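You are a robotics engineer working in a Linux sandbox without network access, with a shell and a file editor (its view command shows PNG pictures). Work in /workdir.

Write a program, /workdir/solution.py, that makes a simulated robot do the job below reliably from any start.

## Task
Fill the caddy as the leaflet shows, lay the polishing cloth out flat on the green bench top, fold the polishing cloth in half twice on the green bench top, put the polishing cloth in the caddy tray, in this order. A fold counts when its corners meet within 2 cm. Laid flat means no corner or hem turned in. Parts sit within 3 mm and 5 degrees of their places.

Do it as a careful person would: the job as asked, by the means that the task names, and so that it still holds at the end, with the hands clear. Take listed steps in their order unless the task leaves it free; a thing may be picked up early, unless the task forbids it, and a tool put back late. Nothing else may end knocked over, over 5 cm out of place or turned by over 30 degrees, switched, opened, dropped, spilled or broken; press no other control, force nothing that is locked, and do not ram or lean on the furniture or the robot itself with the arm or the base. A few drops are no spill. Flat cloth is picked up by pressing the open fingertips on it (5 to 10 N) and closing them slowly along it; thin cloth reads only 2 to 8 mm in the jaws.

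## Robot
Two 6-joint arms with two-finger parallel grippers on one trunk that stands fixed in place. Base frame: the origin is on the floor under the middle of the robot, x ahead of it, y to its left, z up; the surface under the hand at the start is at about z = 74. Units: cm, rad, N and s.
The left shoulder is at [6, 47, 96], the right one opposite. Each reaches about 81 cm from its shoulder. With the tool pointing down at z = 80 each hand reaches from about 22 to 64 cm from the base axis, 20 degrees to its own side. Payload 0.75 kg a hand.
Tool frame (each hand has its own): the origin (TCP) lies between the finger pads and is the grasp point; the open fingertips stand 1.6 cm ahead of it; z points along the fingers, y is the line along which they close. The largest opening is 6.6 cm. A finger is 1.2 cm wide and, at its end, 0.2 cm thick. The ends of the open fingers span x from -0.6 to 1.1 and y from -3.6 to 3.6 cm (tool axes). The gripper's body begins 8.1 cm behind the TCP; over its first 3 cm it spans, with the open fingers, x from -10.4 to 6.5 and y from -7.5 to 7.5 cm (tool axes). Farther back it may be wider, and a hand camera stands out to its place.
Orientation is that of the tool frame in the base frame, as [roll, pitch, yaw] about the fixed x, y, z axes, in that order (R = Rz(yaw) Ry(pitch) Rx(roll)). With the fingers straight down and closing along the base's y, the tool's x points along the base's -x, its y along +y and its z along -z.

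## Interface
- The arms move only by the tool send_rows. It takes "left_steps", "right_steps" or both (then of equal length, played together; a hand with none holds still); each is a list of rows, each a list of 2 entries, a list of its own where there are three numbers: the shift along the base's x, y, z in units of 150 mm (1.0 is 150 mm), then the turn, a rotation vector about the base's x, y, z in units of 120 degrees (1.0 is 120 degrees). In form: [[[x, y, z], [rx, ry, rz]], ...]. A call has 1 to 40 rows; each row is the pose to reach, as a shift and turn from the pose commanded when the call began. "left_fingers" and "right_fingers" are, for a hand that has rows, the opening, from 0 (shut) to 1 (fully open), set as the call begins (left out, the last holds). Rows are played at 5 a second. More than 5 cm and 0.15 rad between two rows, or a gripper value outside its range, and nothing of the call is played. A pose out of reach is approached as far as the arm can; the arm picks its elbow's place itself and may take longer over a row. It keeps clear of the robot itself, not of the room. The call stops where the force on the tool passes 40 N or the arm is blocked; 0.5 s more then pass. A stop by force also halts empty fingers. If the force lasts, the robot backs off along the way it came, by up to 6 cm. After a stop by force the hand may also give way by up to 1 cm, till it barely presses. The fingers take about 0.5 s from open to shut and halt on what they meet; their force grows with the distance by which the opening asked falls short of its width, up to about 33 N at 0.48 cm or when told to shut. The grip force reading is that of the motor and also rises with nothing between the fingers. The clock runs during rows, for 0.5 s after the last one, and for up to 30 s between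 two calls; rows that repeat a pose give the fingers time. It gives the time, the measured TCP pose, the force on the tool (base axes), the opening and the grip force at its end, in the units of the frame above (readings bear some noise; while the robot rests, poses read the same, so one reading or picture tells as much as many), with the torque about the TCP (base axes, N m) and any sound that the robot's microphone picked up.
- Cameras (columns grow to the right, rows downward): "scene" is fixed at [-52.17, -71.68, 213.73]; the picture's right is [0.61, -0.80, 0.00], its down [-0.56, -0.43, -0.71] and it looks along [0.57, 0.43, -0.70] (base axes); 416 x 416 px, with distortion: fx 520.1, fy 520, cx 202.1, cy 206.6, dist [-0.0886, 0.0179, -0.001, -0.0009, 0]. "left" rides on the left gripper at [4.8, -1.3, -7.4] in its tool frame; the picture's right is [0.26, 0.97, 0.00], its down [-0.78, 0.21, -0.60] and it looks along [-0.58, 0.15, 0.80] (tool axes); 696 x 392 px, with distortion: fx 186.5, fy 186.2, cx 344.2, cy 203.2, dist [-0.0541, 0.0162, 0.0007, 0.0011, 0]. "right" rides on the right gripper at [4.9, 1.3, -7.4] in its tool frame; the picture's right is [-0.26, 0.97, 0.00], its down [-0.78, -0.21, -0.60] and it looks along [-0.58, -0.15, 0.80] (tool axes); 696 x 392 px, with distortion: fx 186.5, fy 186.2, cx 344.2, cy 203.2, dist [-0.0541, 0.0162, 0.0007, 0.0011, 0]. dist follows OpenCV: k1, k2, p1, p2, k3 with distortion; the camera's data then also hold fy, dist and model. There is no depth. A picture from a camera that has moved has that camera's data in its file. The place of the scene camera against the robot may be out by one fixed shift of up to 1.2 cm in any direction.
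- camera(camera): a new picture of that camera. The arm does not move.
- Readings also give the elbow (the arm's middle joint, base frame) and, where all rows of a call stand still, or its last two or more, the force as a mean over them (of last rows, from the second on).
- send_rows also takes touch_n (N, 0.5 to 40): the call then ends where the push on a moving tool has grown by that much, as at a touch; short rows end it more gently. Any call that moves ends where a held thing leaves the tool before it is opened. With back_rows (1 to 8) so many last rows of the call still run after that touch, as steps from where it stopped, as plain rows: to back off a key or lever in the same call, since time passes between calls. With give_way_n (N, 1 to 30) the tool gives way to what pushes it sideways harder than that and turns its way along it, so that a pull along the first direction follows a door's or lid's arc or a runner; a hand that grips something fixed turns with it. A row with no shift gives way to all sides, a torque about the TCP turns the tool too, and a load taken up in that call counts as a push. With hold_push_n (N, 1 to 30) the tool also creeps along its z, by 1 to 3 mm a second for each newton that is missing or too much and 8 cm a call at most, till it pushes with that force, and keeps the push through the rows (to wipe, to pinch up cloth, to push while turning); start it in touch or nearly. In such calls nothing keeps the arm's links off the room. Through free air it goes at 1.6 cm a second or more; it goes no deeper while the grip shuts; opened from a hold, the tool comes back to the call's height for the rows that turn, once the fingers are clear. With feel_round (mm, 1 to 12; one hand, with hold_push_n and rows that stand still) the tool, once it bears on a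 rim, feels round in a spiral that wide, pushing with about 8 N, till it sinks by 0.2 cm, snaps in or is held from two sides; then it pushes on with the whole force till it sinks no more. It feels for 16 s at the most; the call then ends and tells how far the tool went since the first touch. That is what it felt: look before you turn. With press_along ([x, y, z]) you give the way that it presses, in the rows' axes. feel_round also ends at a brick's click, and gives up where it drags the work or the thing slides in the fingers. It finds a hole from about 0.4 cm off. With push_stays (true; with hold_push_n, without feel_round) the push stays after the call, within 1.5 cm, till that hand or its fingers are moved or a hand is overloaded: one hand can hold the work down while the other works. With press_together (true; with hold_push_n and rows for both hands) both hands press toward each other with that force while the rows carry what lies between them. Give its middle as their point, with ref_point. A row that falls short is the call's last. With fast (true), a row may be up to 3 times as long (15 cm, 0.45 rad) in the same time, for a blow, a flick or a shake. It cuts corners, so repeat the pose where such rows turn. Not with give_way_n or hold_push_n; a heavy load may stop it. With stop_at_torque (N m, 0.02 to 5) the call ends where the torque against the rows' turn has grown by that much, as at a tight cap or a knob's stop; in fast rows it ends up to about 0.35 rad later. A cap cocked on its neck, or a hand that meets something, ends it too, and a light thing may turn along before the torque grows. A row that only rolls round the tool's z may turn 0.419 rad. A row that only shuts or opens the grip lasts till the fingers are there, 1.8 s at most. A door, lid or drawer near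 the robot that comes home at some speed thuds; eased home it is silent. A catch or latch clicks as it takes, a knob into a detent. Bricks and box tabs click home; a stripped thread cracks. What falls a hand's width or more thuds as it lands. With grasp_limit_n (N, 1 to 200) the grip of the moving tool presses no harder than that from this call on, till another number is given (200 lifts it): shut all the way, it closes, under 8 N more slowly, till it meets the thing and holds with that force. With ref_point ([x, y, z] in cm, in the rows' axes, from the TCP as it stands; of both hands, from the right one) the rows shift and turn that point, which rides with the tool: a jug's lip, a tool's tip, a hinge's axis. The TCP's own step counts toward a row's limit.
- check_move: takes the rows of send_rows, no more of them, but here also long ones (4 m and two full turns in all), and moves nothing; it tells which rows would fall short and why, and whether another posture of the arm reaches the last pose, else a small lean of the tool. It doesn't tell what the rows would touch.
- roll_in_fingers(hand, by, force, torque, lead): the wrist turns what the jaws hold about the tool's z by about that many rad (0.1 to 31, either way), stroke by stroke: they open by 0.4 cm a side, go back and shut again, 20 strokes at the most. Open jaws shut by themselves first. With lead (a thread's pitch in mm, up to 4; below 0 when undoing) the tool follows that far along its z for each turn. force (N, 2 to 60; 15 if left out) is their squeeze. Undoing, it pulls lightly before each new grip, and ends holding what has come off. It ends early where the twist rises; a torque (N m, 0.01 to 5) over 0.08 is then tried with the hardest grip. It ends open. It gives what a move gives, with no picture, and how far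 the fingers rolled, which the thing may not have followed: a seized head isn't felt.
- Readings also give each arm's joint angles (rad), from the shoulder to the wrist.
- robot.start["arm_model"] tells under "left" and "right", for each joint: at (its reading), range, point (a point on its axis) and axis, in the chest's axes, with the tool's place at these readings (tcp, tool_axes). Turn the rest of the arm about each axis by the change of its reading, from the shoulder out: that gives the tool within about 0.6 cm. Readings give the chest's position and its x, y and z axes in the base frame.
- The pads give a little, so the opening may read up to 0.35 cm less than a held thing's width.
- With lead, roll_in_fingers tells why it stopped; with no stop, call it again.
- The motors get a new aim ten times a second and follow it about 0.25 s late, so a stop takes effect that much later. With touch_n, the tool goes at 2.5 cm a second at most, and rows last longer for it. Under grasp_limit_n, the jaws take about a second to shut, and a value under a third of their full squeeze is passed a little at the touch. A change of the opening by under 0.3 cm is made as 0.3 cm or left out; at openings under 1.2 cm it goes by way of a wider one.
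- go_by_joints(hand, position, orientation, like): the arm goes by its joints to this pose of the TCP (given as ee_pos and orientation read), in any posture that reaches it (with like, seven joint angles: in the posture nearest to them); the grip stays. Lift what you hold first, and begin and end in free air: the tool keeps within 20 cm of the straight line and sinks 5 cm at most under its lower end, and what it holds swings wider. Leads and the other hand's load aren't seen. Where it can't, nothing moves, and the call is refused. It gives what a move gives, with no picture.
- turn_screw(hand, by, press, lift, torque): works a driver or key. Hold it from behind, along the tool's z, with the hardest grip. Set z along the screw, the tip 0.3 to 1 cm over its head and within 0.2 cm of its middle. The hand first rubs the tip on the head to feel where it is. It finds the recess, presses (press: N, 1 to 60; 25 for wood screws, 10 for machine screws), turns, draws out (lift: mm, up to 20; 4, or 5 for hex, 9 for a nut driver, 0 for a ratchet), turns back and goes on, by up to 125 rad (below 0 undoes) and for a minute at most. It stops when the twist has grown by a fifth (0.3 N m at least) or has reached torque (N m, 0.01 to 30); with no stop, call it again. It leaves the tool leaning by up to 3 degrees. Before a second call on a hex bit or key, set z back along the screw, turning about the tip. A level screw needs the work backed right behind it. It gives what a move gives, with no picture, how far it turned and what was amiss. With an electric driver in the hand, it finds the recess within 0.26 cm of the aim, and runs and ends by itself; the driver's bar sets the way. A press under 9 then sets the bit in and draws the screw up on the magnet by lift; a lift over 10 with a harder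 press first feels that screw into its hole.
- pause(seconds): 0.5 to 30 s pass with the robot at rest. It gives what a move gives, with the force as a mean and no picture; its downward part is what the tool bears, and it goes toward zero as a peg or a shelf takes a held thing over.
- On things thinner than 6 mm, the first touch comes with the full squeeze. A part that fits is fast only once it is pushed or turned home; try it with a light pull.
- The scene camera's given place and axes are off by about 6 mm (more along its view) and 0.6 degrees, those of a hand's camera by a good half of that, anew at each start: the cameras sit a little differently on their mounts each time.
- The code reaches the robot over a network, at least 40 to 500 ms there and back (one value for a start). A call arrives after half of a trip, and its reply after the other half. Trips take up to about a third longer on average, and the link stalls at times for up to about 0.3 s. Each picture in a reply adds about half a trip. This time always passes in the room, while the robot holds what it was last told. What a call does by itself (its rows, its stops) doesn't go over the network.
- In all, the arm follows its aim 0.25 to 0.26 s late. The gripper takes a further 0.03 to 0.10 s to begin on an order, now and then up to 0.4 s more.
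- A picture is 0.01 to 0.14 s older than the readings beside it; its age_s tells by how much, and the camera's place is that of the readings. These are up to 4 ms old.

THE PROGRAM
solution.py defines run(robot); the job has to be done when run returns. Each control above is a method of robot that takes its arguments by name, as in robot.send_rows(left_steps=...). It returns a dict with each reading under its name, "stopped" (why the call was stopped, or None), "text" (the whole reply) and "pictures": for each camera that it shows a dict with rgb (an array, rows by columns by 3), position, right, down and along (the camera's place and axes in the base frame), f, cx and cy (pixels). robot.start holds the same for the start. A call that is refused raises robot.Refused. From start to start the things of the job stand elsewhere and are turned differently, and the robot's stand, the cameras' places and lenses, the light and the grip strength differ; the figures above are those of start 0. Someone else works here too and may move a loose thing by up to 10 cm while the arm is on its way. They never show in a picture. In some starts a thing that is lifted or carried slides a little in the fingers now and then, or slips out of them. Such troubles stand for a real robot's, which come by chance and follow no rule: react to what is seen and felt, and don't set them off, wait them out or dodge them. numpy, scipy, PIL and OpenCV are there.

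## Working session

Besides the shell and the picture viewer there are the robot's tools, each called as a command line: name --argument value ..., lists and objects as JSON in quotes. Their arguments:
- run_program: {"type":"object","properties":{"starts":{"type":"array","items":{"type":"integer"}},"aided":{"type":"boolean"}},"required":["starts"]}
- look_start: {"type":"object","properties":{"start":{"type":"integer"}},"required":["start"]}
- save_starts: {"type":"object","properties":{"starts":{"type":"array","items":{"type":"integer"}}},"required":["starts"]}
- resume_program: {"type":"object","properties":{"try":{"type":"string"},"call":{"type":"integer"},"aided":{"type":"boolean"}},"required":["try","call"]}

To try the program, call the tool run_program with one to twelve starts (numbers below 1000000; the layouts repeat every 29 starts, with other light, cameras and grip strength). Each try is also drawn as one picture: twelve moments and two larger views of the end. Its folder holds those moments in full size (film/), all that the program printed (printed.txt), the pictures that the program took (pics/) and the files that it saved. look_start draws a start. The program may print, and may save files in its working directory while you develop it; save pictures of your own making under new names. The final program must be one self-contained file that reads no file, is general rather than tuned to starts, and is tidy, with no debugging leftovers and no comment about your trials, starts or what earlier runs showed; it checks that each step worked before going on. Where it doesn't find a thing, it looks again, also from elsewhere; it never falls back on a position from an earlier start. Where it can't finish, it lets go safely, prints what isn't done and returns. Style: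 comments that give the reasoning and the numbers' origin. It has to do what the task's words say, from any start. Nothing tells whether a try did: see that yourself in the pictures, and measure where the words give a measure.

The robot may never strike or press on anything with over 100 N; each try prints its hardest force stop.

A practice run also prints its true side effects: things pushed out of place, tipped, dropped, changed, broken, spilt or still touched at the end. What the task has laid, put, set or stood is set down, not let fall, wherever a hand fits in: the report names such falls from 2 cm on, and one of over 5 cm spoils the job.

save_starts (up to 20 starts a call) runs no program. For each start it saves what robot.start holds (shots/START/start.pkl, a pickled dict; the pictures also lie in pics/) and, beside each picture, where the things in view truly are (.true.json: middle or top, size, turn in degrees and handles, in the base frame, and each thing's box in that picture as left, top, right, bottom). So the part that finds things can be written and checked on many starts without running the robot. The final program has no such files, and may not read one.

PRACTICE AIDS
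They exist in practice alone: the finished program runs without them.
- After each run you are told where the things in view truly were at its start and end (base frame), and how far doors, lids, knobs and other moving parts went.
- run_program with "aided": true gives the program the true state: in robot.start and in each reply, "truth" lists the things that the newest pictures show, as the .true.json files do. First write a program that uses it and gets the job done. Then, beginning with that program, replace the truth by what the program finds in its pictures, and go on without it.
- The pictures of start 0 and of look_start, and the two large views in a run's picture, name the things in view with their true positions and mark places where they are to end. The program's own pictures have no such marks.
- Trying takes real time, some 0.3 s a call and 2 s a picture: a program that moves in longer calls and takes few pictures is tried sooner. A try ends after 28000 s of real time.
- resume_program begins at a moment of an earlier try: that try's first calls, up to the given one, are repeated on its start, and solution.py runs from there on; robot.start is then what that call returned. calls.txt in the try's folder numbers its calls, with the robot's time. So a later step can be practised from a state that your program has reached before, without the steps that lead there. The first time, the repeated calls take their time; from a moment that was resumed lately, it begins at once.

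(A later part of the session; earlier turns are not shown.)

```bash
cd /workdir && cat src/a_geom.py
```

```text
import cv2
import numpy as np
from scipy.ndimage import gaussian_filter, gaussian_filter1d
from scipy.optimize import least_squares
from scipy.spatial.transform import Rotation

# Lengths are in cm and angles in rad unless a name or a comment says degrees.

BENCH_Z = 74.0                        # the bench top, from the robot's description
UP = np.array([0.0, 0.0, 1.0])


class Trouble(Exception):
    """A step that could not be done, with the reason."""


# ---------------------------------------------------------------- geometry

def rot_x(a):
    c, s = np.cos(a), np.sin(a)
    return np.array([[1, 0, 0], [0, c, -s], [0, s, c]])


def rot_y(a):
    c, s = np.cos(a), np.sin(a)
    return np.array([[c, 0, s], [0, 1, 0], [-s, 0, c]])


def rot_z(a):
    c, s = np.cos(a), np.sin(a)
    return np.array([[c, -s, 0], [s, c, 0], [0, 0, 1]])


def rot_of(vector):
    return cv2.Rodrigues(np.asarray(vector, float))[0]


def vector_of(rot):
    return Rotation.from_matrix(rot).as_rotvec()


def wrap(a, period=2 * np.pi):
    return (a + period / 2) % period - period / 2


def norm(v):
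    return np.linalg.norm(v, axis=-1)


def unit(v):
    v = np.asarray(v, float)
    return v / (norm(v)[..., None] + 1e-12)


def heading(v):
    return np.arctan2(v[1], v[0])


def flat(angle):
    """The level unit vector with this heading."""
    return np.array([np.cos(angle), np.sin(angle), 0.0])


def at_height(p, z):
    return np.array([p[0], p[1], z], float)


def turn_onto(a, b):
    """The least rotation that takes the unit vector a to b."""
    return rot_of(unit(np.cross(a, b)) * np.arctan2(norm(np.cross(a, b)), a @ b))


def frame_of(axis):
    """A rotation that takes the upward direction to the axis and keeps y level."""
    return rot_z(heading(axis)) @ rot_y(np.arccos(np.clip(axis[2], -1, 1)))


def tool(yaw, tilt=0.0, roll=0.0):
    """Fingers down, raised by tilt toward the heading yaw, then rolled about themselves.

    Without roll the jaws close level and across that heading, and the camera is behind them.
    """
    return rot_z(yaw) @ rot_y(-tilt) @ np.diag([-1.0, 1.0, -1.0]) @ rot_z(roll)


def aimed(target, distance, yaw, tilt, roll=0.0):
    """The tool pose that points at the target, which the camera then sees clear of the fingers."""
    rot = tool(yaw, np.radians(tilt), np.radians(roll))
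    return np.asarray(target, float) - rot[:, 2] * distance, rot


def lifted(pose, height):
    return pose[0] + UP * height, pose[1]


def blend(a, b, t):
    """The pose (position, rotation) a share t of the way from a to b."""
    return a[0] + (b[0] - a[0]) * t, rot_of(vector_of(b[1] @ a[1].T) * t) @ a[1]


def given_pose(picture):
    """A camera's position and axes (right, down, along) as its picture gives them."""
    axes = np.array([picture["right"], picture["down"], picture["along"]], float).T
    return np.array(picture["position"], float), Rotation.from_matrix(axes).as_matrix()


def eased(count):
    """Shares of a way for count rows: slow at both ends, so the soft joints don't overshoot."""
    speed = np.minimum(1.0, np.minimum(np.arange(1, count + 1) / 2, np.arange(count, 0, -1) / 3))
    return np.cumsum(speed) / speed.sum()


# ---------------------------------------------------------------- arms

# Link lengths as robot.start["arm_model"] gives them.
UPPER_ARM = np.array([5.955, 0.0, 30.0])
FOREARM, WRIST_TO_TCP = 30.0, 20.0
LINK_TO_TOOL = np.array([[0.0, 0.0, 1.0], [0.0, 1.0, 0.0], [-1.0, 0.0, 0.0]])
TIP = 1.6                             # the fingertips stand this far ahead of the TCP
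MAX_OPENING = 6.6
# Half the width of each joint's friction band: how far the command must lead before it moves.
FRICTION = np.radians([0.11, 0.9, 0.43, 0.15, 0.15, 0.12])


class Arm:
    """One arm: its kinematics, its state and the corrections found for its readings."""

    def __init__(self, name, start):
        self.name = name
        self.side = 1.0 if name == "left" else -1.0
        model = start["arm_model"][name]
        self.shoulder = np.array(start["chest position"]) + model["point"][1]
        self.limits = np.delete(np.array(model["range"]), 2, axis=0)    # the third is a dummy
        self.offsets = np.zeros(6)    # true joint angles less the read ones
        self.mount = np.zeros(6)      # shift and turn of the camera on its mount (tool axes)
        self.friction = FRICTION.copy()
        self.lead = np.zeros(6)       # the side of its friction band on which each joint rests
        self.read(start)
        self.command = self.forward(self.q)
        self.goal = self.pose
        (p, rot), (eye, axes) = self.pose, given_pose(start["pictures"][name])
        self.eye = (rot.T @ (eye - p), rot.T @ axes)      # the camera's given place on the tool

    def links(self, q):
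        """Elbow, wrist, TCP and the tool's rotation at the joint angles q."""
        turn = -self.side
        rot = rot_z(turn * q[0]) @ rot_y(q[1])
        elbow = self.shoulder + rot @ UPPER_ARM
        rot = rot @ rot_y(q[2] - np.pi / 2)
        wrist = elbow + rot[:, 0] * FOREARM
        rot = rot @ rot_x(turn * q[3]) @ rot_y(q[4]) @ rot_x(turn * q[5])
        return elbow, wrist, wrist + rot[:, 0] * WRIST_TO_TCP, rot @ LINK_TO_TOOL

    def forward(self, q):
        return self.links(q)[2:]

    def camera(self, q):
        """The true pose of the hand's camera at the joint readings q."""
        p, rot = self.forward(q + self.offsets)
        return p + rot @ (self.eye[0] + self.mount[:3]), rot @ rot_of(self.mount[3:]) @ self.eye[1]

    def inverse(self, pose, like=None):
        """Joint angles for a pose, elbow up and the wrist nearest to like; None out of reach."""
        turn = -self.side
        w = pose[0] - pose[1][:, 2] * WRIST_TO_TCP - self.shoulder
        out, upper = np.hypot(w[0], w[1]), norm(UPPER_ARM)
        cosine = (upper ** 2 + w @ w - FOREARM ** 2) / (2 * upper * norm(w))
        if abs(cosine) > 1:
            return None
        rise = np.arctan2(w[2], out) + np.arccos(cosine)
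        fore = np.arctan2(w[2] - upper * np.sin(rise), out - upper * np.cos(rise))
        q1 = np.pi / 2 - np.arctan2(UPPER_ARM[0], UPPER_ARM[2]) - rise
        m = (rot_z(heading(w)) @ rot_y(-fore)).T @ pose[1] @ LINK_TO_TOOL.T
        q = np.array([turn * heading(w), q1, np.pi / 2 - fore - q1,
                      turn * np.arctan2(m[1, 0], -m[2, 0]), np.arccos(np.clip(m[0, 0], -1, 1)),
                      turn * np.arctan2(m[0, 1], m[0, 2])])
        flipped = np.r_[q[:3], wrap(q[3] + np.pi), -q[4], wrap(q[5] + np.pi)]
        if like is None:              # the forearm rolled as little as possible
            return q if abs(q[3]) <= np.pi / 2 else flipped
        return min((q, flipped), key=lambda c: np.abs(c - like).sum())

    def within_limits(self, q):
        """Whether joint angles keep some margin to the stretched arm and to the limits."""
        return q[2] > 0.42 and np.all(q > self.limits[:, 0] + 0.1) and np.all(q < self.limits[:, 1] - 0.1)

    def reaches(self, pose, like=None):
        q = self.inverse(pose, like)
        return q is not None and self.within_limits(q)

    def read(self, reply):
        value = lambda key: reply[self.name + "_" + key]
        self.q = np.delete(np.array(value("joint angles")), 2)
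        # The pose is read more finely than the angles are, so the angles are refined from it.
        fine = self.inverse((np.array(value("ee_pos")),
                             Rotation.from_euler("xyz", value("orientation")).as_matrix()), self.q)
        if fine is not None and np.abs(fine - self.q).max() < 0.006:
            self.q = fine
        self.width = value("gripper_width")
        self.grip = value("grip_force")
        self.force = np.array(value("force"))

    @property
    def angles(self):
        return self.q + self.offsets

    @property
    def pose(self):
        """Where the tool truly is, as far as the calibration knows."""
        return self.forward(self.angles)

    def bearing(self, point):
        return heading(point - self.shoulder)

    def line(self, *poses, speed=15.0):
        """Joint angles, one set a row, for straight moves through the poses at speed cm/s."""
        poses = [self.goal, *poses]
        spans = [max(norm(b[0] - a[0]) / (speed / 5), norm(vector_of(b[1] @ a[1].T)) / 0.11, 1e-6)
                 for a, b in zip(poses, poses[1:])]
        ends = np.r_[0, np.cumsum(spans)]
        path = []
        for t in eased(int(np.ceil(ends[-1] + 1.5)) if ends[-1] > 0.3 else 1) * ends[-1]:
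            i = min(np.searchsorted(ends, t, "right"), len(spans)) - 1
            path.append(blend(poses[i], poses[i + 1], (t - ends[i]) / spans[i]))
        return self.follow(path)

    def follow(self, poses):
        path, q = [], self.angles
        for pose in poses:
            q = self.inverse(pose, q)
            if q is None:
                raise Trouble(f"the {self.name} hand can't reach {np.round(pose[0])}")
            path.append(q)
        return path

    def swing(self, *poses, speed=18.0):
        """Like line, but straight in the joints: safe through the wrist's singular posture."""
        qs = [self.angles] + [self.inverse(pose) for pose in poses]
        if any(q is None for q in qs):
            raise Trouble(f"the {self.name} hand can't reach {np.round(poses[-1][0])}")
        dense = np.vstack([np.linspace(a, b, 20)[:-1] for a, b in zip(qs, qs[1:])] + [qs[-1]])
        way = [self.forward(q) for q in dense]
        ends = np.r_[0, np.cumsum([max(norm(b[0] - a[0]) / (speed / 5), np.abs(dq).max() / 0.2,
                                       norm(vector_of(b[1] @ a[1].T)) / 0.11, 1e-6)
                                   for a, b, dq in zip(way, way[1:], np.diff(dense, axis=0))])]
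        shares = eased(int(np.ceil(ends[-1] + 1.5))) * ends[-1]
        return list(np.array([np.interp(shares, ends, column) for column in dense.T]).T)

    def commands(self, path):
        """The poses to command for a path: each joint is led by its friction band."""
        out, before = [], self.angles
        for q in path:
            moving = np.abs(q - before) > 4e-4
            self.lead = np.where(moving, np.sign(q - before), self.lead)
            before = np.where(moving, q, before)
            out.append(self.forward(q - self.offsets + self.friction * self.lead))
        return out

    def resync(self):
        """Take the command to be what it must be if the arm rests freely where it is read."""
        self.command = self.forward(self.q + self.friction * self.lead)


class Rig:
    """The robot's calls, in true poses."""

    def __init__(self, robot):
        self.robot = robot
        self.left, self.right = Arm("left", robot.start), Arm("right", robot.start)
        self.arms = (self.left, self.right)

    def update(self, reply):
        for arm in self.arms:
            arm.read(reply)

    def play(self, paths, opening=None, hold=0, free=True, **options):
        """Play {arm: path} together and return why the robot stopped, or None.

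        opening is {arm: cm}; hold repeats the last row; free=False says that the hand may
        lean on something, so that where it rests tells nothing about its command.
        """
        count = max(len(path) for path in paths.values())
        plans = {}
        for arm, path in paths.items():
            path = np.array([arm.angles, *path])
            shares = np.linspace(0, len(path) - 1, count + 1)[1:]
            rows = np.array([np.interp(shares, np.arange(len(path)), c) for c in path.T]).T
            plans[arm] = [arm.command] + arm.commands(rows)
            arm.goal = arm.forward(rows[-1])
        # A row may be 5 cm and 0.15 rad long at most; longer ones are cut for both hands alike.
        cuts = [max(int(max(norm(p[i + 1][0] - p[i][0]) / 4.9,
                            norm(vector_of(p[i + 1][1] @ p[i][1].T)) / 0.147)) + 1
                    for p in plans.values()) for i in range(count)]
        for arm, p in plans.items():
            plans[arm] = [blend(p[i], p[i + 1], (k + 1) / n)
                          for i, n in enumerate(cuts) for k in range(n)] + p[-1:] * hold
        for arm, cm in (opening or {}).items():
            options[arm.name + "_fingers"] = float(np.clip(cm / MAX_OPENING, 0, 1))
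        stopped = None
        for first in range(0, sum(cuts) + hold, 40):
            for arm, plan in plans.items():
                chunk, (p0, rot0) = plan[first:first + 40], arm.command
                options[arm.name + "_steps"] = [
                    [((p - p0) / 15).tolist(), (vector_of(rot @ rot0.T) / np.radians(120)).tolist()]
                    for p, rot in chunk]
                arm.command = chunk[-1]
            reply = self.robot.send_rows(**options)
            self.update(reply)
            stopped = reply["stopped"] or ("out of reach" if "out of reach" in reply["text"] else None)
            if stopped:
                break
        for arm in plans:
            if free or stopped:
                arm.resync()
            if stopped:
                arm.goal = arm.pose
        return stopped

    def look(self, arm=None):
        """A new picture from an arm's camera, or from the scene camera."""
        name = arm.name if arm else "scene"
        return View(self.robot.camera(camera=name)["pictures"][name], arm)

    def move(self, arm, *poses, speed=15.0, opening=None, **options):
        return self.play({arm: arm.line(*poses, speed=speed)},
                         None if opening is None else {arm: opening}, **options)

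    def swing(self, arm, *poses, speed=18.0, opening=None, **options):
        return self.play({arm: arm.swing(*poses, speed=speed)},
                         None if opening is None else {arm: opening}, **options)

    def jaws(self, arm, opening, rows=3, **options):
        """Open or shut the jaws with the command left as it is."""
        reply = self.robot.send_rows(**{
            arm.name + "_steps": [[[0, 0, 0], [0, 0, 0]]] * rows,
            arm.name + "_fingers": float(np.clip(opening / MAX_OPENING, 0, 1))}, **options)
        self.update(reply)

    def settle(self, arm, pose, tolerance=0.1, tries=4):
        """Correct the last millimetres, in free air, till the tool is at the pose."""
        for _ in range(tries):
            now = arm.pose
            if norm(now[0] - pose[0]) + 8 * norm(vector_of(now[1] @ pose[1].T)) < tolerance:
                break
            before, aim, lead = arm.angles, arm.follow([pose])[0], arm.lead
            aim = np.where(np.abs(aim - before) > 0.001, aim, before)
            if self.play({arm: [aim]}, hold=1):
                break
            # A joint that turned round and went too far has less friction than was thought.
            over = (arm.angles - aim) * arm.lead * (arm.lead == -lead)
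            arm.friction = np.clip(arm.friction - 0.3 * over, 0.2 * FRICTION, 1.4 * FRICTION)
            arm.resync()
        arm.goal = pose

    def trim(self, arm, point, target):
        """Bring a point of the tool (tool axes) straight over a target, to some tenths of a mm.

        The shoulder and the elbow stick too much for so small a step, so the others make it.
        """
        def over(q):
            p, rot = arm.forward(q)
            return (p + rot @ point)[:2]

        for _ in range(3):
            q = arm.angles
            if norm(target[:2] - over(q)) < 0.03:
                break
            slopes = np.array([over(q + step) - over(q) for step in np.diag([5, 0, 0, 10, 10, 10]) * 1e-5])
            steps = np.linalg.pinv(slopes.T) @ (target[:2] - over(q)) * [5, 0, 0, 10, 10, 10] * 1e-5
            self.play({arm: [q + np.clip(steps, -0.03, 0.03)]}, hold=1)
        arm.goal = arm.pose

    def shut(self, arm):
        """Shut the jaws and wait till they have come to rest."""
        self.jaws(arm, 0)
        for _ in range(8):
            before = arm.width
            self.jaws(arm, 0, rows=2)
            if before - arm.width < 0.03 and arm.grip > 6:
                break
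```

```bash
cd /workdir && cat src/b_view.py src/c_caddy.py src/dbg.py
```

```text
# ---------------------------------------------------------------- pictures

BENCH_GREEN = (0.89, 1.0, 0.85)       # the bench's red, green and blue in an average picture


def finger_hull(grow=0.0):
    """Corners of one finger in tool axes, with y measured outward from its inner face.

    A wedge with a round hump on the camera's side, triangulated from the hand cameras.
    """
    hump = [(2.0 + 0.9 * np.cos(a), y, -5.1 + 0.9 * np.sin(a))
            for a in np.radians([-40, 0, 30, 60, 90]) for y in (0.0, 2.5)]
    rest = [(x, y, TIP) for x in (-0.6, 0.9) for y in (0.0, 0.25)] + [
        (x, y, z) for x, z in ((-2.0, -5.6), (2.2, -6.6), (0.0, -7.5)) for y in (0.0, 2.6)]
    corners = np.array(hump + rest)
    return corners + grow * np.sign(corners - [0.2, 0.1, -3.0])


def colours_of(rgb):
    """Hue in degrees, saturation from 0 to 1 and value from 0 to 255, with the cast taken out.

    The bench is in every picture, so its green serves as the reference for the white balance.
    """
    smooth = cv2.GaussianBlur(rgb, (0, 0), 0.7)
    hue, sat, val = cv2.split(cv2.cvtColor(smooth, cv2.COLOR_RGB2HSV))
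    bench = (hue > 62) & (hue < 170) & (sat > 0.08) & (sat < 0.3) & (val > 90) & (val < 240)
    if bench.sum() > 3000:
        smooth *= np.median(smooth[bench][:, 1:2] / smooth[bench], axis=0) * np.float32(BENCH_GREEN)
    return cv2.split(cv2.cvtColor(smooth, cv2.COLOR_RGB2HSV))


def ramp(values, zero, one):
    return np.clip((values - zero) / (one - zero), 0, 1)


class View:
    """One picture, and where its camera truly was as far as the calibration knows."""

    def __init__(self, picture, arm=None):
        self.rgb = np.asarray(picture["rgb"], np.float32)
        self.size = np.array(self.rgb.shape[1::-1])
        self.focal = np.array([picture["f"], picture.get("fy", picture["f"])], float)
        self.centre = np.array([picture["cx"], picture["cy"]], float)
        self.dist = np.array(picture.get("dist", np.zeros(5)), float)
        self.arm = arm
        self.pose = given_pose(picture)
        self.hue, self.sat, self.val = colours_of(self.rgb)
        self.cache = {}
        self.free = np.ones(self.rgb.shape[:2], np.float32)      # 0 where the fingers hide things
        if arm:
            self.q, self.width = arm.q.copy(), arm.width
            self.refresh()

    def refresh(self):
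        """Take up the arm's present calibration."""
        self.pose = self.arm.camera(self.q)
        p, rot = self.arm.forward(self.q + self.arm.offsets)
        self.free[:], self.cache = 1, {}
        for side in (1, -1):
            corners = p + ((finger_hull(0.12) + [0, self.width / 2, 0]) * [1, side, 1]) @ rot.T
            # Points along the edges too, as the corners next to the lens leave the picture.
            shares = np.linspace(0, 1, 12)[:, None, None, None]
            pixels = self.project(corners * shares + corners[:, None] * (1 - shares), spread=20)
            pixels = pixels[pixels[..., 0] > -9e3]
            cv2.fillConvexPoly(self.free, cv2.convexHull(pixels.astype(np.int32)), 0)

    def project(self, points, pose=None, spread=6.0):
        """Pixels of points; far outside for those behind the camera or beyond its lens model."""
        p, rot = pose or self.pose
        c = (np.asarray(points, float) - p) @ rot
        x, y = np.moveaxis(c[..., :2] / np.maximum(c[..., 2:], 1e-3), -1, 0)
        r2 = x * x + y * y
        k1, k2, p1, p2, _ = self.dist
        gain = 1 + k1 * np.minimum(r2, 6) + k2 * np.minimum(r2, 6) ** 2
        pixels = np.stack([x * gain + 2 * p1 * x * y + p2 * (r2 + 2 * x * x),
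                           y * gain + 2 * p2 * x * y + p1 * (r2 + 2 * y * y)], -1)
        pixels = pixels * self.focal + self.centre
        pixels[(r2 > spread) | (c[..., 2] < 0.3)] = -1e4
        return pixels

    def rays(self, pixels):
        pixels = np.asarray(pixels, float)
        lens = np.array([[self.focal[0], 0, self.centre[0]], [0, self.focal[1], self.centre[1]],
                         [0, 0, 1]])
        xy = cv2.undistortPointsIter(pixels.reshape(-1, 1, 2), lens, self.dist, None, None,
                                     (3, 30, 1e-6)).reshape(-1, 2)
        return unit(np.c_[xy, np.ones(len(xy))] @ self.pose[1].T).reshape(*pixels.shape[:-1], 3)

    def on_level(self, pixels, z):
        """Where the pixels' rays meet the level z."""
        rays = self.rays(pixels)
        return self.pose[0] + rays * ((z - self.pose[0][2]) / np.minimum(rays[..., 2:], -1e-3))

    def hue_near(self, hue, within):
        """1 for pixels within so many degrees of a hue, falling to 0 at half as many again."""
        return ramp(np.abs(wrap(self.hue - hue, 360)), 1.5 * within, within)

    def bench(self):
        return self.hue_near(108, 36) * ramp(self.sat, 0.05, 0.09) * ramp(self.sat, 0.38, 0.3)


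def sample(image, pixels):
    """The image at these pixels, interpolated; 0 outside it."""
    flat_list = np.asarray(pixels, np.float32).reshape(-1, 2)
    padded = np.vstack([flat_list, np.zeros((-len(flat_list) % 256 or 256, 2), np.float32)])
    values = cv2.remap(image, padded.reshape(-1, 256, 2), None, cv2.INTER_LINEAR)
    tail = image.shape[2:]
    return values.reshape(-1, *tail)[:len(flat_list)].reshape(*np.shape(pixels)[:-1], *tail)


def grid(xs, ys, z):
    return np.stack(np.broadcast_arrays(xs[:, None], ys[None, :], z), -1)


def edge_normals(view, points, tangents, outward, pose=None):
    """Pixels of points on an outline, and the outward unit normals there in the picture."""
    pixels = view.project(points, pose)
    along = unit(view.project(points + 0.05 * tangents, pose) - pixels)
    normals = np.c_[-along[:, 1], along[:, 0]]
    flip = np.sign(((view.project(points + 0.05 * outward, pose) - pixels) * normals).sum(1))
    return pixels, normals * flip[:, None]


def strongest_peak(strength, allowed, steps, reach):
    """For each row, the offset and height of the best peak within reach, nearer ones favoured."""
    peak = (strength >= np.roll(strength, 1, 1)) & (strength >= np.roll(strength, -1, 1))
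    score = np.where(peak & allowed & (np.abs(steps) <= reach),
                     strength * np.exp(-0.5 * (steps / reach) ** 2), 0)
    rows, i = np.arange(len(score)), np.clip(score.argmax(1), 1, len(steps) - 2)
    before, at, after = (strength[rows, i + k] for k in (-1, 0, 1))
    fine = 0.5 * (before - after) / np.minimum(before - 2 * at + after, -1e-6)
    return steps[i] + np.clip(fine, -1, 1) * (steps[1] - steps[0]), score[rows, i]


def match_shape(votes, xs, ys, pattern, reach, yaws, near=None):
    """The place (x, y, yaw) where a shape fits best into maps of votes, and its mean vote.

    pattern(x, y) gives a weight map for each map of votes, in the shape's own frame, out to
    reach cm. With near, only places within 5 cm of it count.
    """
    cells = np.arange(-reach, reach + 0.01, xs[1] - xs[0])
    best = (None, -np.inf)
    for yaw in yaws:
        weights = pattern(*np.moveaxis(grid(cells, cells, 0.0) @ rot_z(yaw), -1, 0)[:2])
        score = sum(cv2.filter2D(v, -1, w.astype(np.float32), borderType=cv2.BORDER_CONSTANT)
                    for v, w in zip(votes, weights)) / sum(w.sum() for w in weights)
        if near is not None:
            score[np.hypot(xs[:, None] - near[0], ys - near[1]) > 5] = -np.inf
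        i, j = np.unravel_index(score.argmax(), score.shape)
        if score[i, j] > best[1]:
            best = (np.array([xs[i], ys[j], yaw]), score[i, j])
    return best


def votes_from_above(views, kinds, xs, ys, z):
    """For each kind of colour, a map of the level z: +1 for each view that shows it, else -1."""
    total = 0
    for view in views:
        maps = (2 * np.dstack(kinds(view)) - 1) * (view.free * (view.val > 35))[..., None]
        total = total + sample(maps.astype(np.float32), view.project(grid(xs, ys, z)))
    return cv2.split(total)


# ---------------------------------------------------------------- the caddy

# The caddy's own frame: origin under its middle, x from the tray to the block with the holes.
# Its sizes were measured in the hand cameras' pictures.
CADDY_HALF = np.array([15.0, 11.0])
CADDY_TOP, CADDY_FLOOR, CADDY_WALL = 3.2, 0.6, 0.7
BLOCK_X, HOLE_X, TRAY_X = 6.44, 10.72, -4.0
HOLES = {"oil": (8.62, 1.5), "wax": (3.85, 2.0), "lube": (-0.51, 1.1), "gloss": (-4.57, 1.7),
         "string": (-8.83, 1.3)}      # y and radius, left to right as in the leaflet
BLOOM = 0.37                          # px by which a bright edge spreads in the pictures


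def caddy_pose(place):
    """The caddy's frame for its place (x, y, yaw)."""
    return at_height(place, BENCH_Z), rot_z(place[2])


def in_caddy(place, point):
    origin, rot = caddy_pose(place)
    return origin + np.asarray(point, float) @ rot.T


def behind_block(place, eye, points):
    """Which of the points the caddy's block hides from eye."""
    origin, rot = caddy_pose(place)
    eye, way = (eye - origin) @ rot, (points - eye) @ rot + 1e-9
    low = (np.array([BLOCK_X, -CADDY_HALF[1], 0]) - eye) / way
    high = (np.array([*CADDY_HALF, CADDY_TOP]) - eye) / way
    enter = np.minimum(low, high).max(-1)
    return (enter > 0) & (enter < np.minimum(np.maximum(low, high).min(-1), 0.995))


def wood(view):
    return view.hue_near(24, 7) * ramp(view.sat, 0.2, 0.3)


def match_caddy(views, near=None):
    """The rough place of the caddy from its colours seen from above, and how well it matched."""
    def kinds(view):
        block = view.hue_near(46, 11) * ramp(view.sat, 0.2, 0.28) * ramp(view.sat, 0.75, 0.65)
        return block, wood(view), view.bench()

    def pattern(x, y):
        outside = np.maximum(np.abs(x) - CADDY_HALF[0], np.abs(y) - CADDY_HALF[1])
        hole = np.any([np.hypot(x - HOLE_X, y - at) < r for at, r in HOLES.values()], axis=0)
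        return (2.0 * ((outside < 0) & (x > BLOCK_X) & ~hole), (outside < 0) & (x < BLOCK_X),
                (outside > 0.5) & (outside < 2.5))

    xs, ys = np.arange(10, 85, 0.5), np.arange(-30, 75, 0.5)
    yaws = np.radians(np.arange(-45, 46, 3) if near is None else np.degrees(near[2]) + np.arange(-10, 11, 2))
    return match_shape(votes_from_above(views, kinds, xs, ys, BENCH_Z + 2.5), xs, ys, pattern, 21,
                       yaws, near)


def caddy_edges(eye):
    """Points on the caddy's outlines as seen from eye: point, tangent, outward, kind.

    Kinds: 0 the block's top, 1 a hole, 2 the dark wood against the bench.
    """
    rows = []

    def line(a, b, outward, kind):
        a, b = np.array(a, float), np.array(b, float)
        count = int(norm(b - a))
        rows.extend((a + (b - a) * (k + 0.5) / count, unit(b - a), outward, kind)
                    for k in range(count))

    (x, y), top = CADDY_HALF, CADDY_TOP
    line([x, -y, top], [x, y, top], [1, 0, 0], 0)
    line([BLOCK_X, 1 - y, top], [BLOCK_X, y - 1, top], [-1, 0, 0], 0)
    for side in (1, -1):
        line([BLOCK_X, y * side, top], [x, y * side, top], [0, side, 0], 0)
        z = 0.0 if eye[1] * side > y else top - 0.06      # a wall's foot or its rim is outermost
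        line([-x, y * side, z], [BLOCK_X, y * side, z], [0, side, 0], 2)
    z = 0.0 if eye[0] < -x else top - 0.06
    line([-x, -y, z], [-x, y, z], [-1, 0, 0], 2)
    for at, radius in HOLES.values():
        rows.extend(([HOLE_X, at, top] + flat(a) * radius, flat(a + np.pi / 2), -flat(a), 1)
                    for a in np.arange(16) * np.pi / 8)
    return [np.array(column, float) for column in zip(*rows)]


def nudged(pose, change):
    return pose[0] + change[:3], rot_of(change[3:]) @ pose[1]


def register(view, place, reaches, spread, bottles=()):
    """The camera's pose in the caddy's frame, fitted to the caddy's edges in the picture.

    reaches are the search distances in px, round by round; spread is how far (cm, rad) the
    view's own pose may be off. Returns the pose, its covariance and how many edge points fit.
    """
    origin, rot = caddy_pose(place)
    first = (rot.T @ (view.pose[0] - origin), rot.T @ view.pose[1])
    scale, change = np.repeat(spread, 3), np.zeros(6)
    for reach in reaches:
        pose = nudged(first, change)
        points, tangents, outward, kind = caddy_edges(pose[0])
        pixels, normals = edge_normals(view, points, tangents, outward, pose)
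        steps = np.arange(-reach - 3, reach + 3.1, 0.5)
        across = pixels[:, None] + normals[:, None] * steps[:, None]
        colour = sample(view.rgb, across)
        red, green, blue = np.moveaxis(colour, -1, 0)
        wall = (kind == 2)[:, None]
        fall = -2 * gaussian_filter1d(np.where(wall, 2 * (red - green), red + green - blue),
                                      1.5, axis=1, order=1)
        pale = (red > green - 3) & (green > 0.72 * red) & (blue < 0.88 * green) & (red > 90)
        brown, bench = (red > green) & (red > 40), (green > red) & (green > 50)
        allowed = np.where(wall, np.roll(brown, 4, 1) & np.roll(bench, -4, 1), np.roll(pale, 4, 1))
        free = sample(view.free, across) > 0.99
        offset, strength = strongest_peak(
            fall, allowed & np.roll(free, 5, 1) & np.roll(free, -5, 1), steps, reach)
        # While the search is wide, a hole could be taken for its neighbour.
        use = (strength > 8) & ((kind != 1) | (reach < 7))
        for bottle in bottles:
            use &= ~bottle.hides(in_caddy(place, pose[0]), in_caddy(place, points), 0.3)
        found = pixels + normals * offset[:, None]

        def misfit(c):
            off = ((view.project(points[use], nudged(first, c)) - found[use]) * normals[use]).sum(1)
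            return np.r_[off + BLOOM, 0.5 * c / scale]

        fit = least_squares(misfit, change, loss="cauchy", f_scale=max(0.4, reach / 5),
                            x_scale=[1, 1, 1, 0.04, 0.04, 0.04], max_nfev=12)
        change = fit.x
    # Neighbouring edge points err alike, so each counts as no better than 0.5 px.
    return (nudged(first, change), 0.25 * np.linalg.inv(fit.jac.T @ fit.jac + 1e-6 * np.eye(6)),
            int((np.abs(fit.fun[:-6]) < 0.7).sum()))


class Calibration:
    """The arms' reading errors and the caddy's place, fitted together to views of the caddy.

    The readings come from the motors and are off by degrees, mostly at the wrist, and each
    camera sits some millimetres off on its mount; both stay the same during a job.
    """

    # What is expected, from the robot's description: joint offsets, then the camera's mount.
    EXPECTED = np.r_[np.radians([0.7, 1.0, 1.0, 2.5, 2.5, 2.5]), [0.3] * 3, [0.005] * 3]
    # What no fixed offset explains (play and sag), in cm and rad.
    UNEXPLAINED = np.diag(np.repeat([0.06, 0.002], 3) ** 2)

    def __init__(self, arms, place):
        self.arms, self.place, self.sights = arms, place, []

    def add(self, view):
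        """Use one more view; False if the caddy doesn't show well enough in it."""
        known = sum(seen.arm is view.arm for seen, _, _ in self.sights) >= 2
        if known:
            sight = register(view, self.place, (8, 5, 3, 2.5), (1.0, 0.03))
        else:
            rough = match_caddy([view], self.place)[0]
            sight = register(view, rough, (14, 10, 6, 4, 3, 2.5), (2.0, 0.1))
        if sight[2] < 70:
            return False
        weight = np.linalg.cholesky(np.linalg.inv(sight[1] + self.UNEXPLAINED)).T
        self.sights.append((view, sight[0], weight))
        self.solve()
        return True

    def misfit(self, values):
        self.place = values[:3]
        for arm, errors in zip(self.arms, values[3:].reshape(2, 12)):
            arm.offsets, arm.mount = errors[:6], errors[6:]
        origin, rot = caddy_pose(self.place)
        out = []
        for view, (p, axes), weight in self.sights:
            eye, eye_axes = view.arm.camera(view.q)
            out.append(weight @ np.r_[rot.T @ (eye - origin) - p, vector_of(rot.T @ eye_axes @ axes.T)])
        return np.r_[np.ravel(out), values[3:] / np.tile(self.EXPECTED, 2)]

    def solve(self):
        first = np.concatenate([self.place] + [np.r_[arm.offsets, arm.mount] for arm in self.arms])
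        fit = least_squares(self.misfit, first, loss="soft_l1", f_scale=2.5,
                            x_scale=np.r_[1, 1, 0.02, np.tile(self.EXPECTED, 2)], max_nfev=20)
        self.errors = norm(self.misfit(fit.x)[:-24].reshape(-1, 6)) / np.sqrt(6)
        for arm in self.arms:
            arm.goal = arm.pose
import pickle, time
RANGE=[[-3.05433,3.05433],[-1.81514,1.22173],[0,0],[0.03491,3.10669],[-3.05433,3.05433],[-1.8326,2.19911],[-3.05433,3.05433]]
MODEL={'left':{'point':[0,[6,47,0]],'range':RANGE},'right':{'point':[0,[6,-47,0]],'range':RANGE}}
class Spy:
    """development only: logs every call"""
    def __init__(s,robot): s._r=robot; s.start=dict(robot.start); s.start.setdefault('arm_model',MODEL); s.start.setdefault('chest position',[0,0,96]); s.Refused=robot.Refused; s.log=[]; s.last=robot.start; s.t=0; s.n=0
    def __getattr__(s,name):
        f=getattr(s._r,name)
        def call(**k):
            r=f(**k); s.last=r; s.t=r.get('time_s',s.t)
            d={a:b for a,b in r.items() if a!='pictures'}; d.update(call=name,args=k,n=len(s.log)+1)
            if name=='camera': d['pic']={a:b for a,b in r['pictures'][k['camera']].items() if a!='rgb'}
            s.log.append(d); s.n=len(s.log); return r
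        return call
    def truth(s,name):
        for d in s.log[::-1]+[s.start]:
            for t in d.get('truth') or []:
                if name in t['name']: return t
    def save(s): pickle.dump(s.log,open('log.pkl','wb'))
LOG=open('log.txt','w')
def _f(x): return np.round(x,2).tolist() if isinstance(x,(np.ndarray,float,np.floating)) else [_f(y) for y in x] if isinstance(x,(list,tuple)) else x
def say(*a):
    print(*[_f(x) for x in a],file=LOG,flush=True)
def run(robot):
    spy=Spy(robot)
    try: main(spy)
    except Exception:
        import traceback; say(traceback.format_exc()); print('EXC',traceback.format_exc()[-200:])
    finally: spy.save()
KEY=dict(oil='oil',wax='wax',lube='lubricant',gloss='gloss',string='cleaner')
def true_of(f,b):
    """estimated middle less the true one, both in the caddy's frame"""
    r=f.rig.robot; t=r.truth(KEY[b.name]); c=r.truth('care caddy')
    if not t or not c: return ''
    o,R=caddy_pose(f.scene.caddy); true=(np.array(t['centre'])-[*c['centre'][:2],74])@rot_z(np.radians(c['yaw']+90))
    return f"err {np.round((b.at(b.height/2)-o)@R-true,2).tolist()} tilt {t['tilt']}/{np.degrees(np.arccos(b.axis[2])):.1f}"
```

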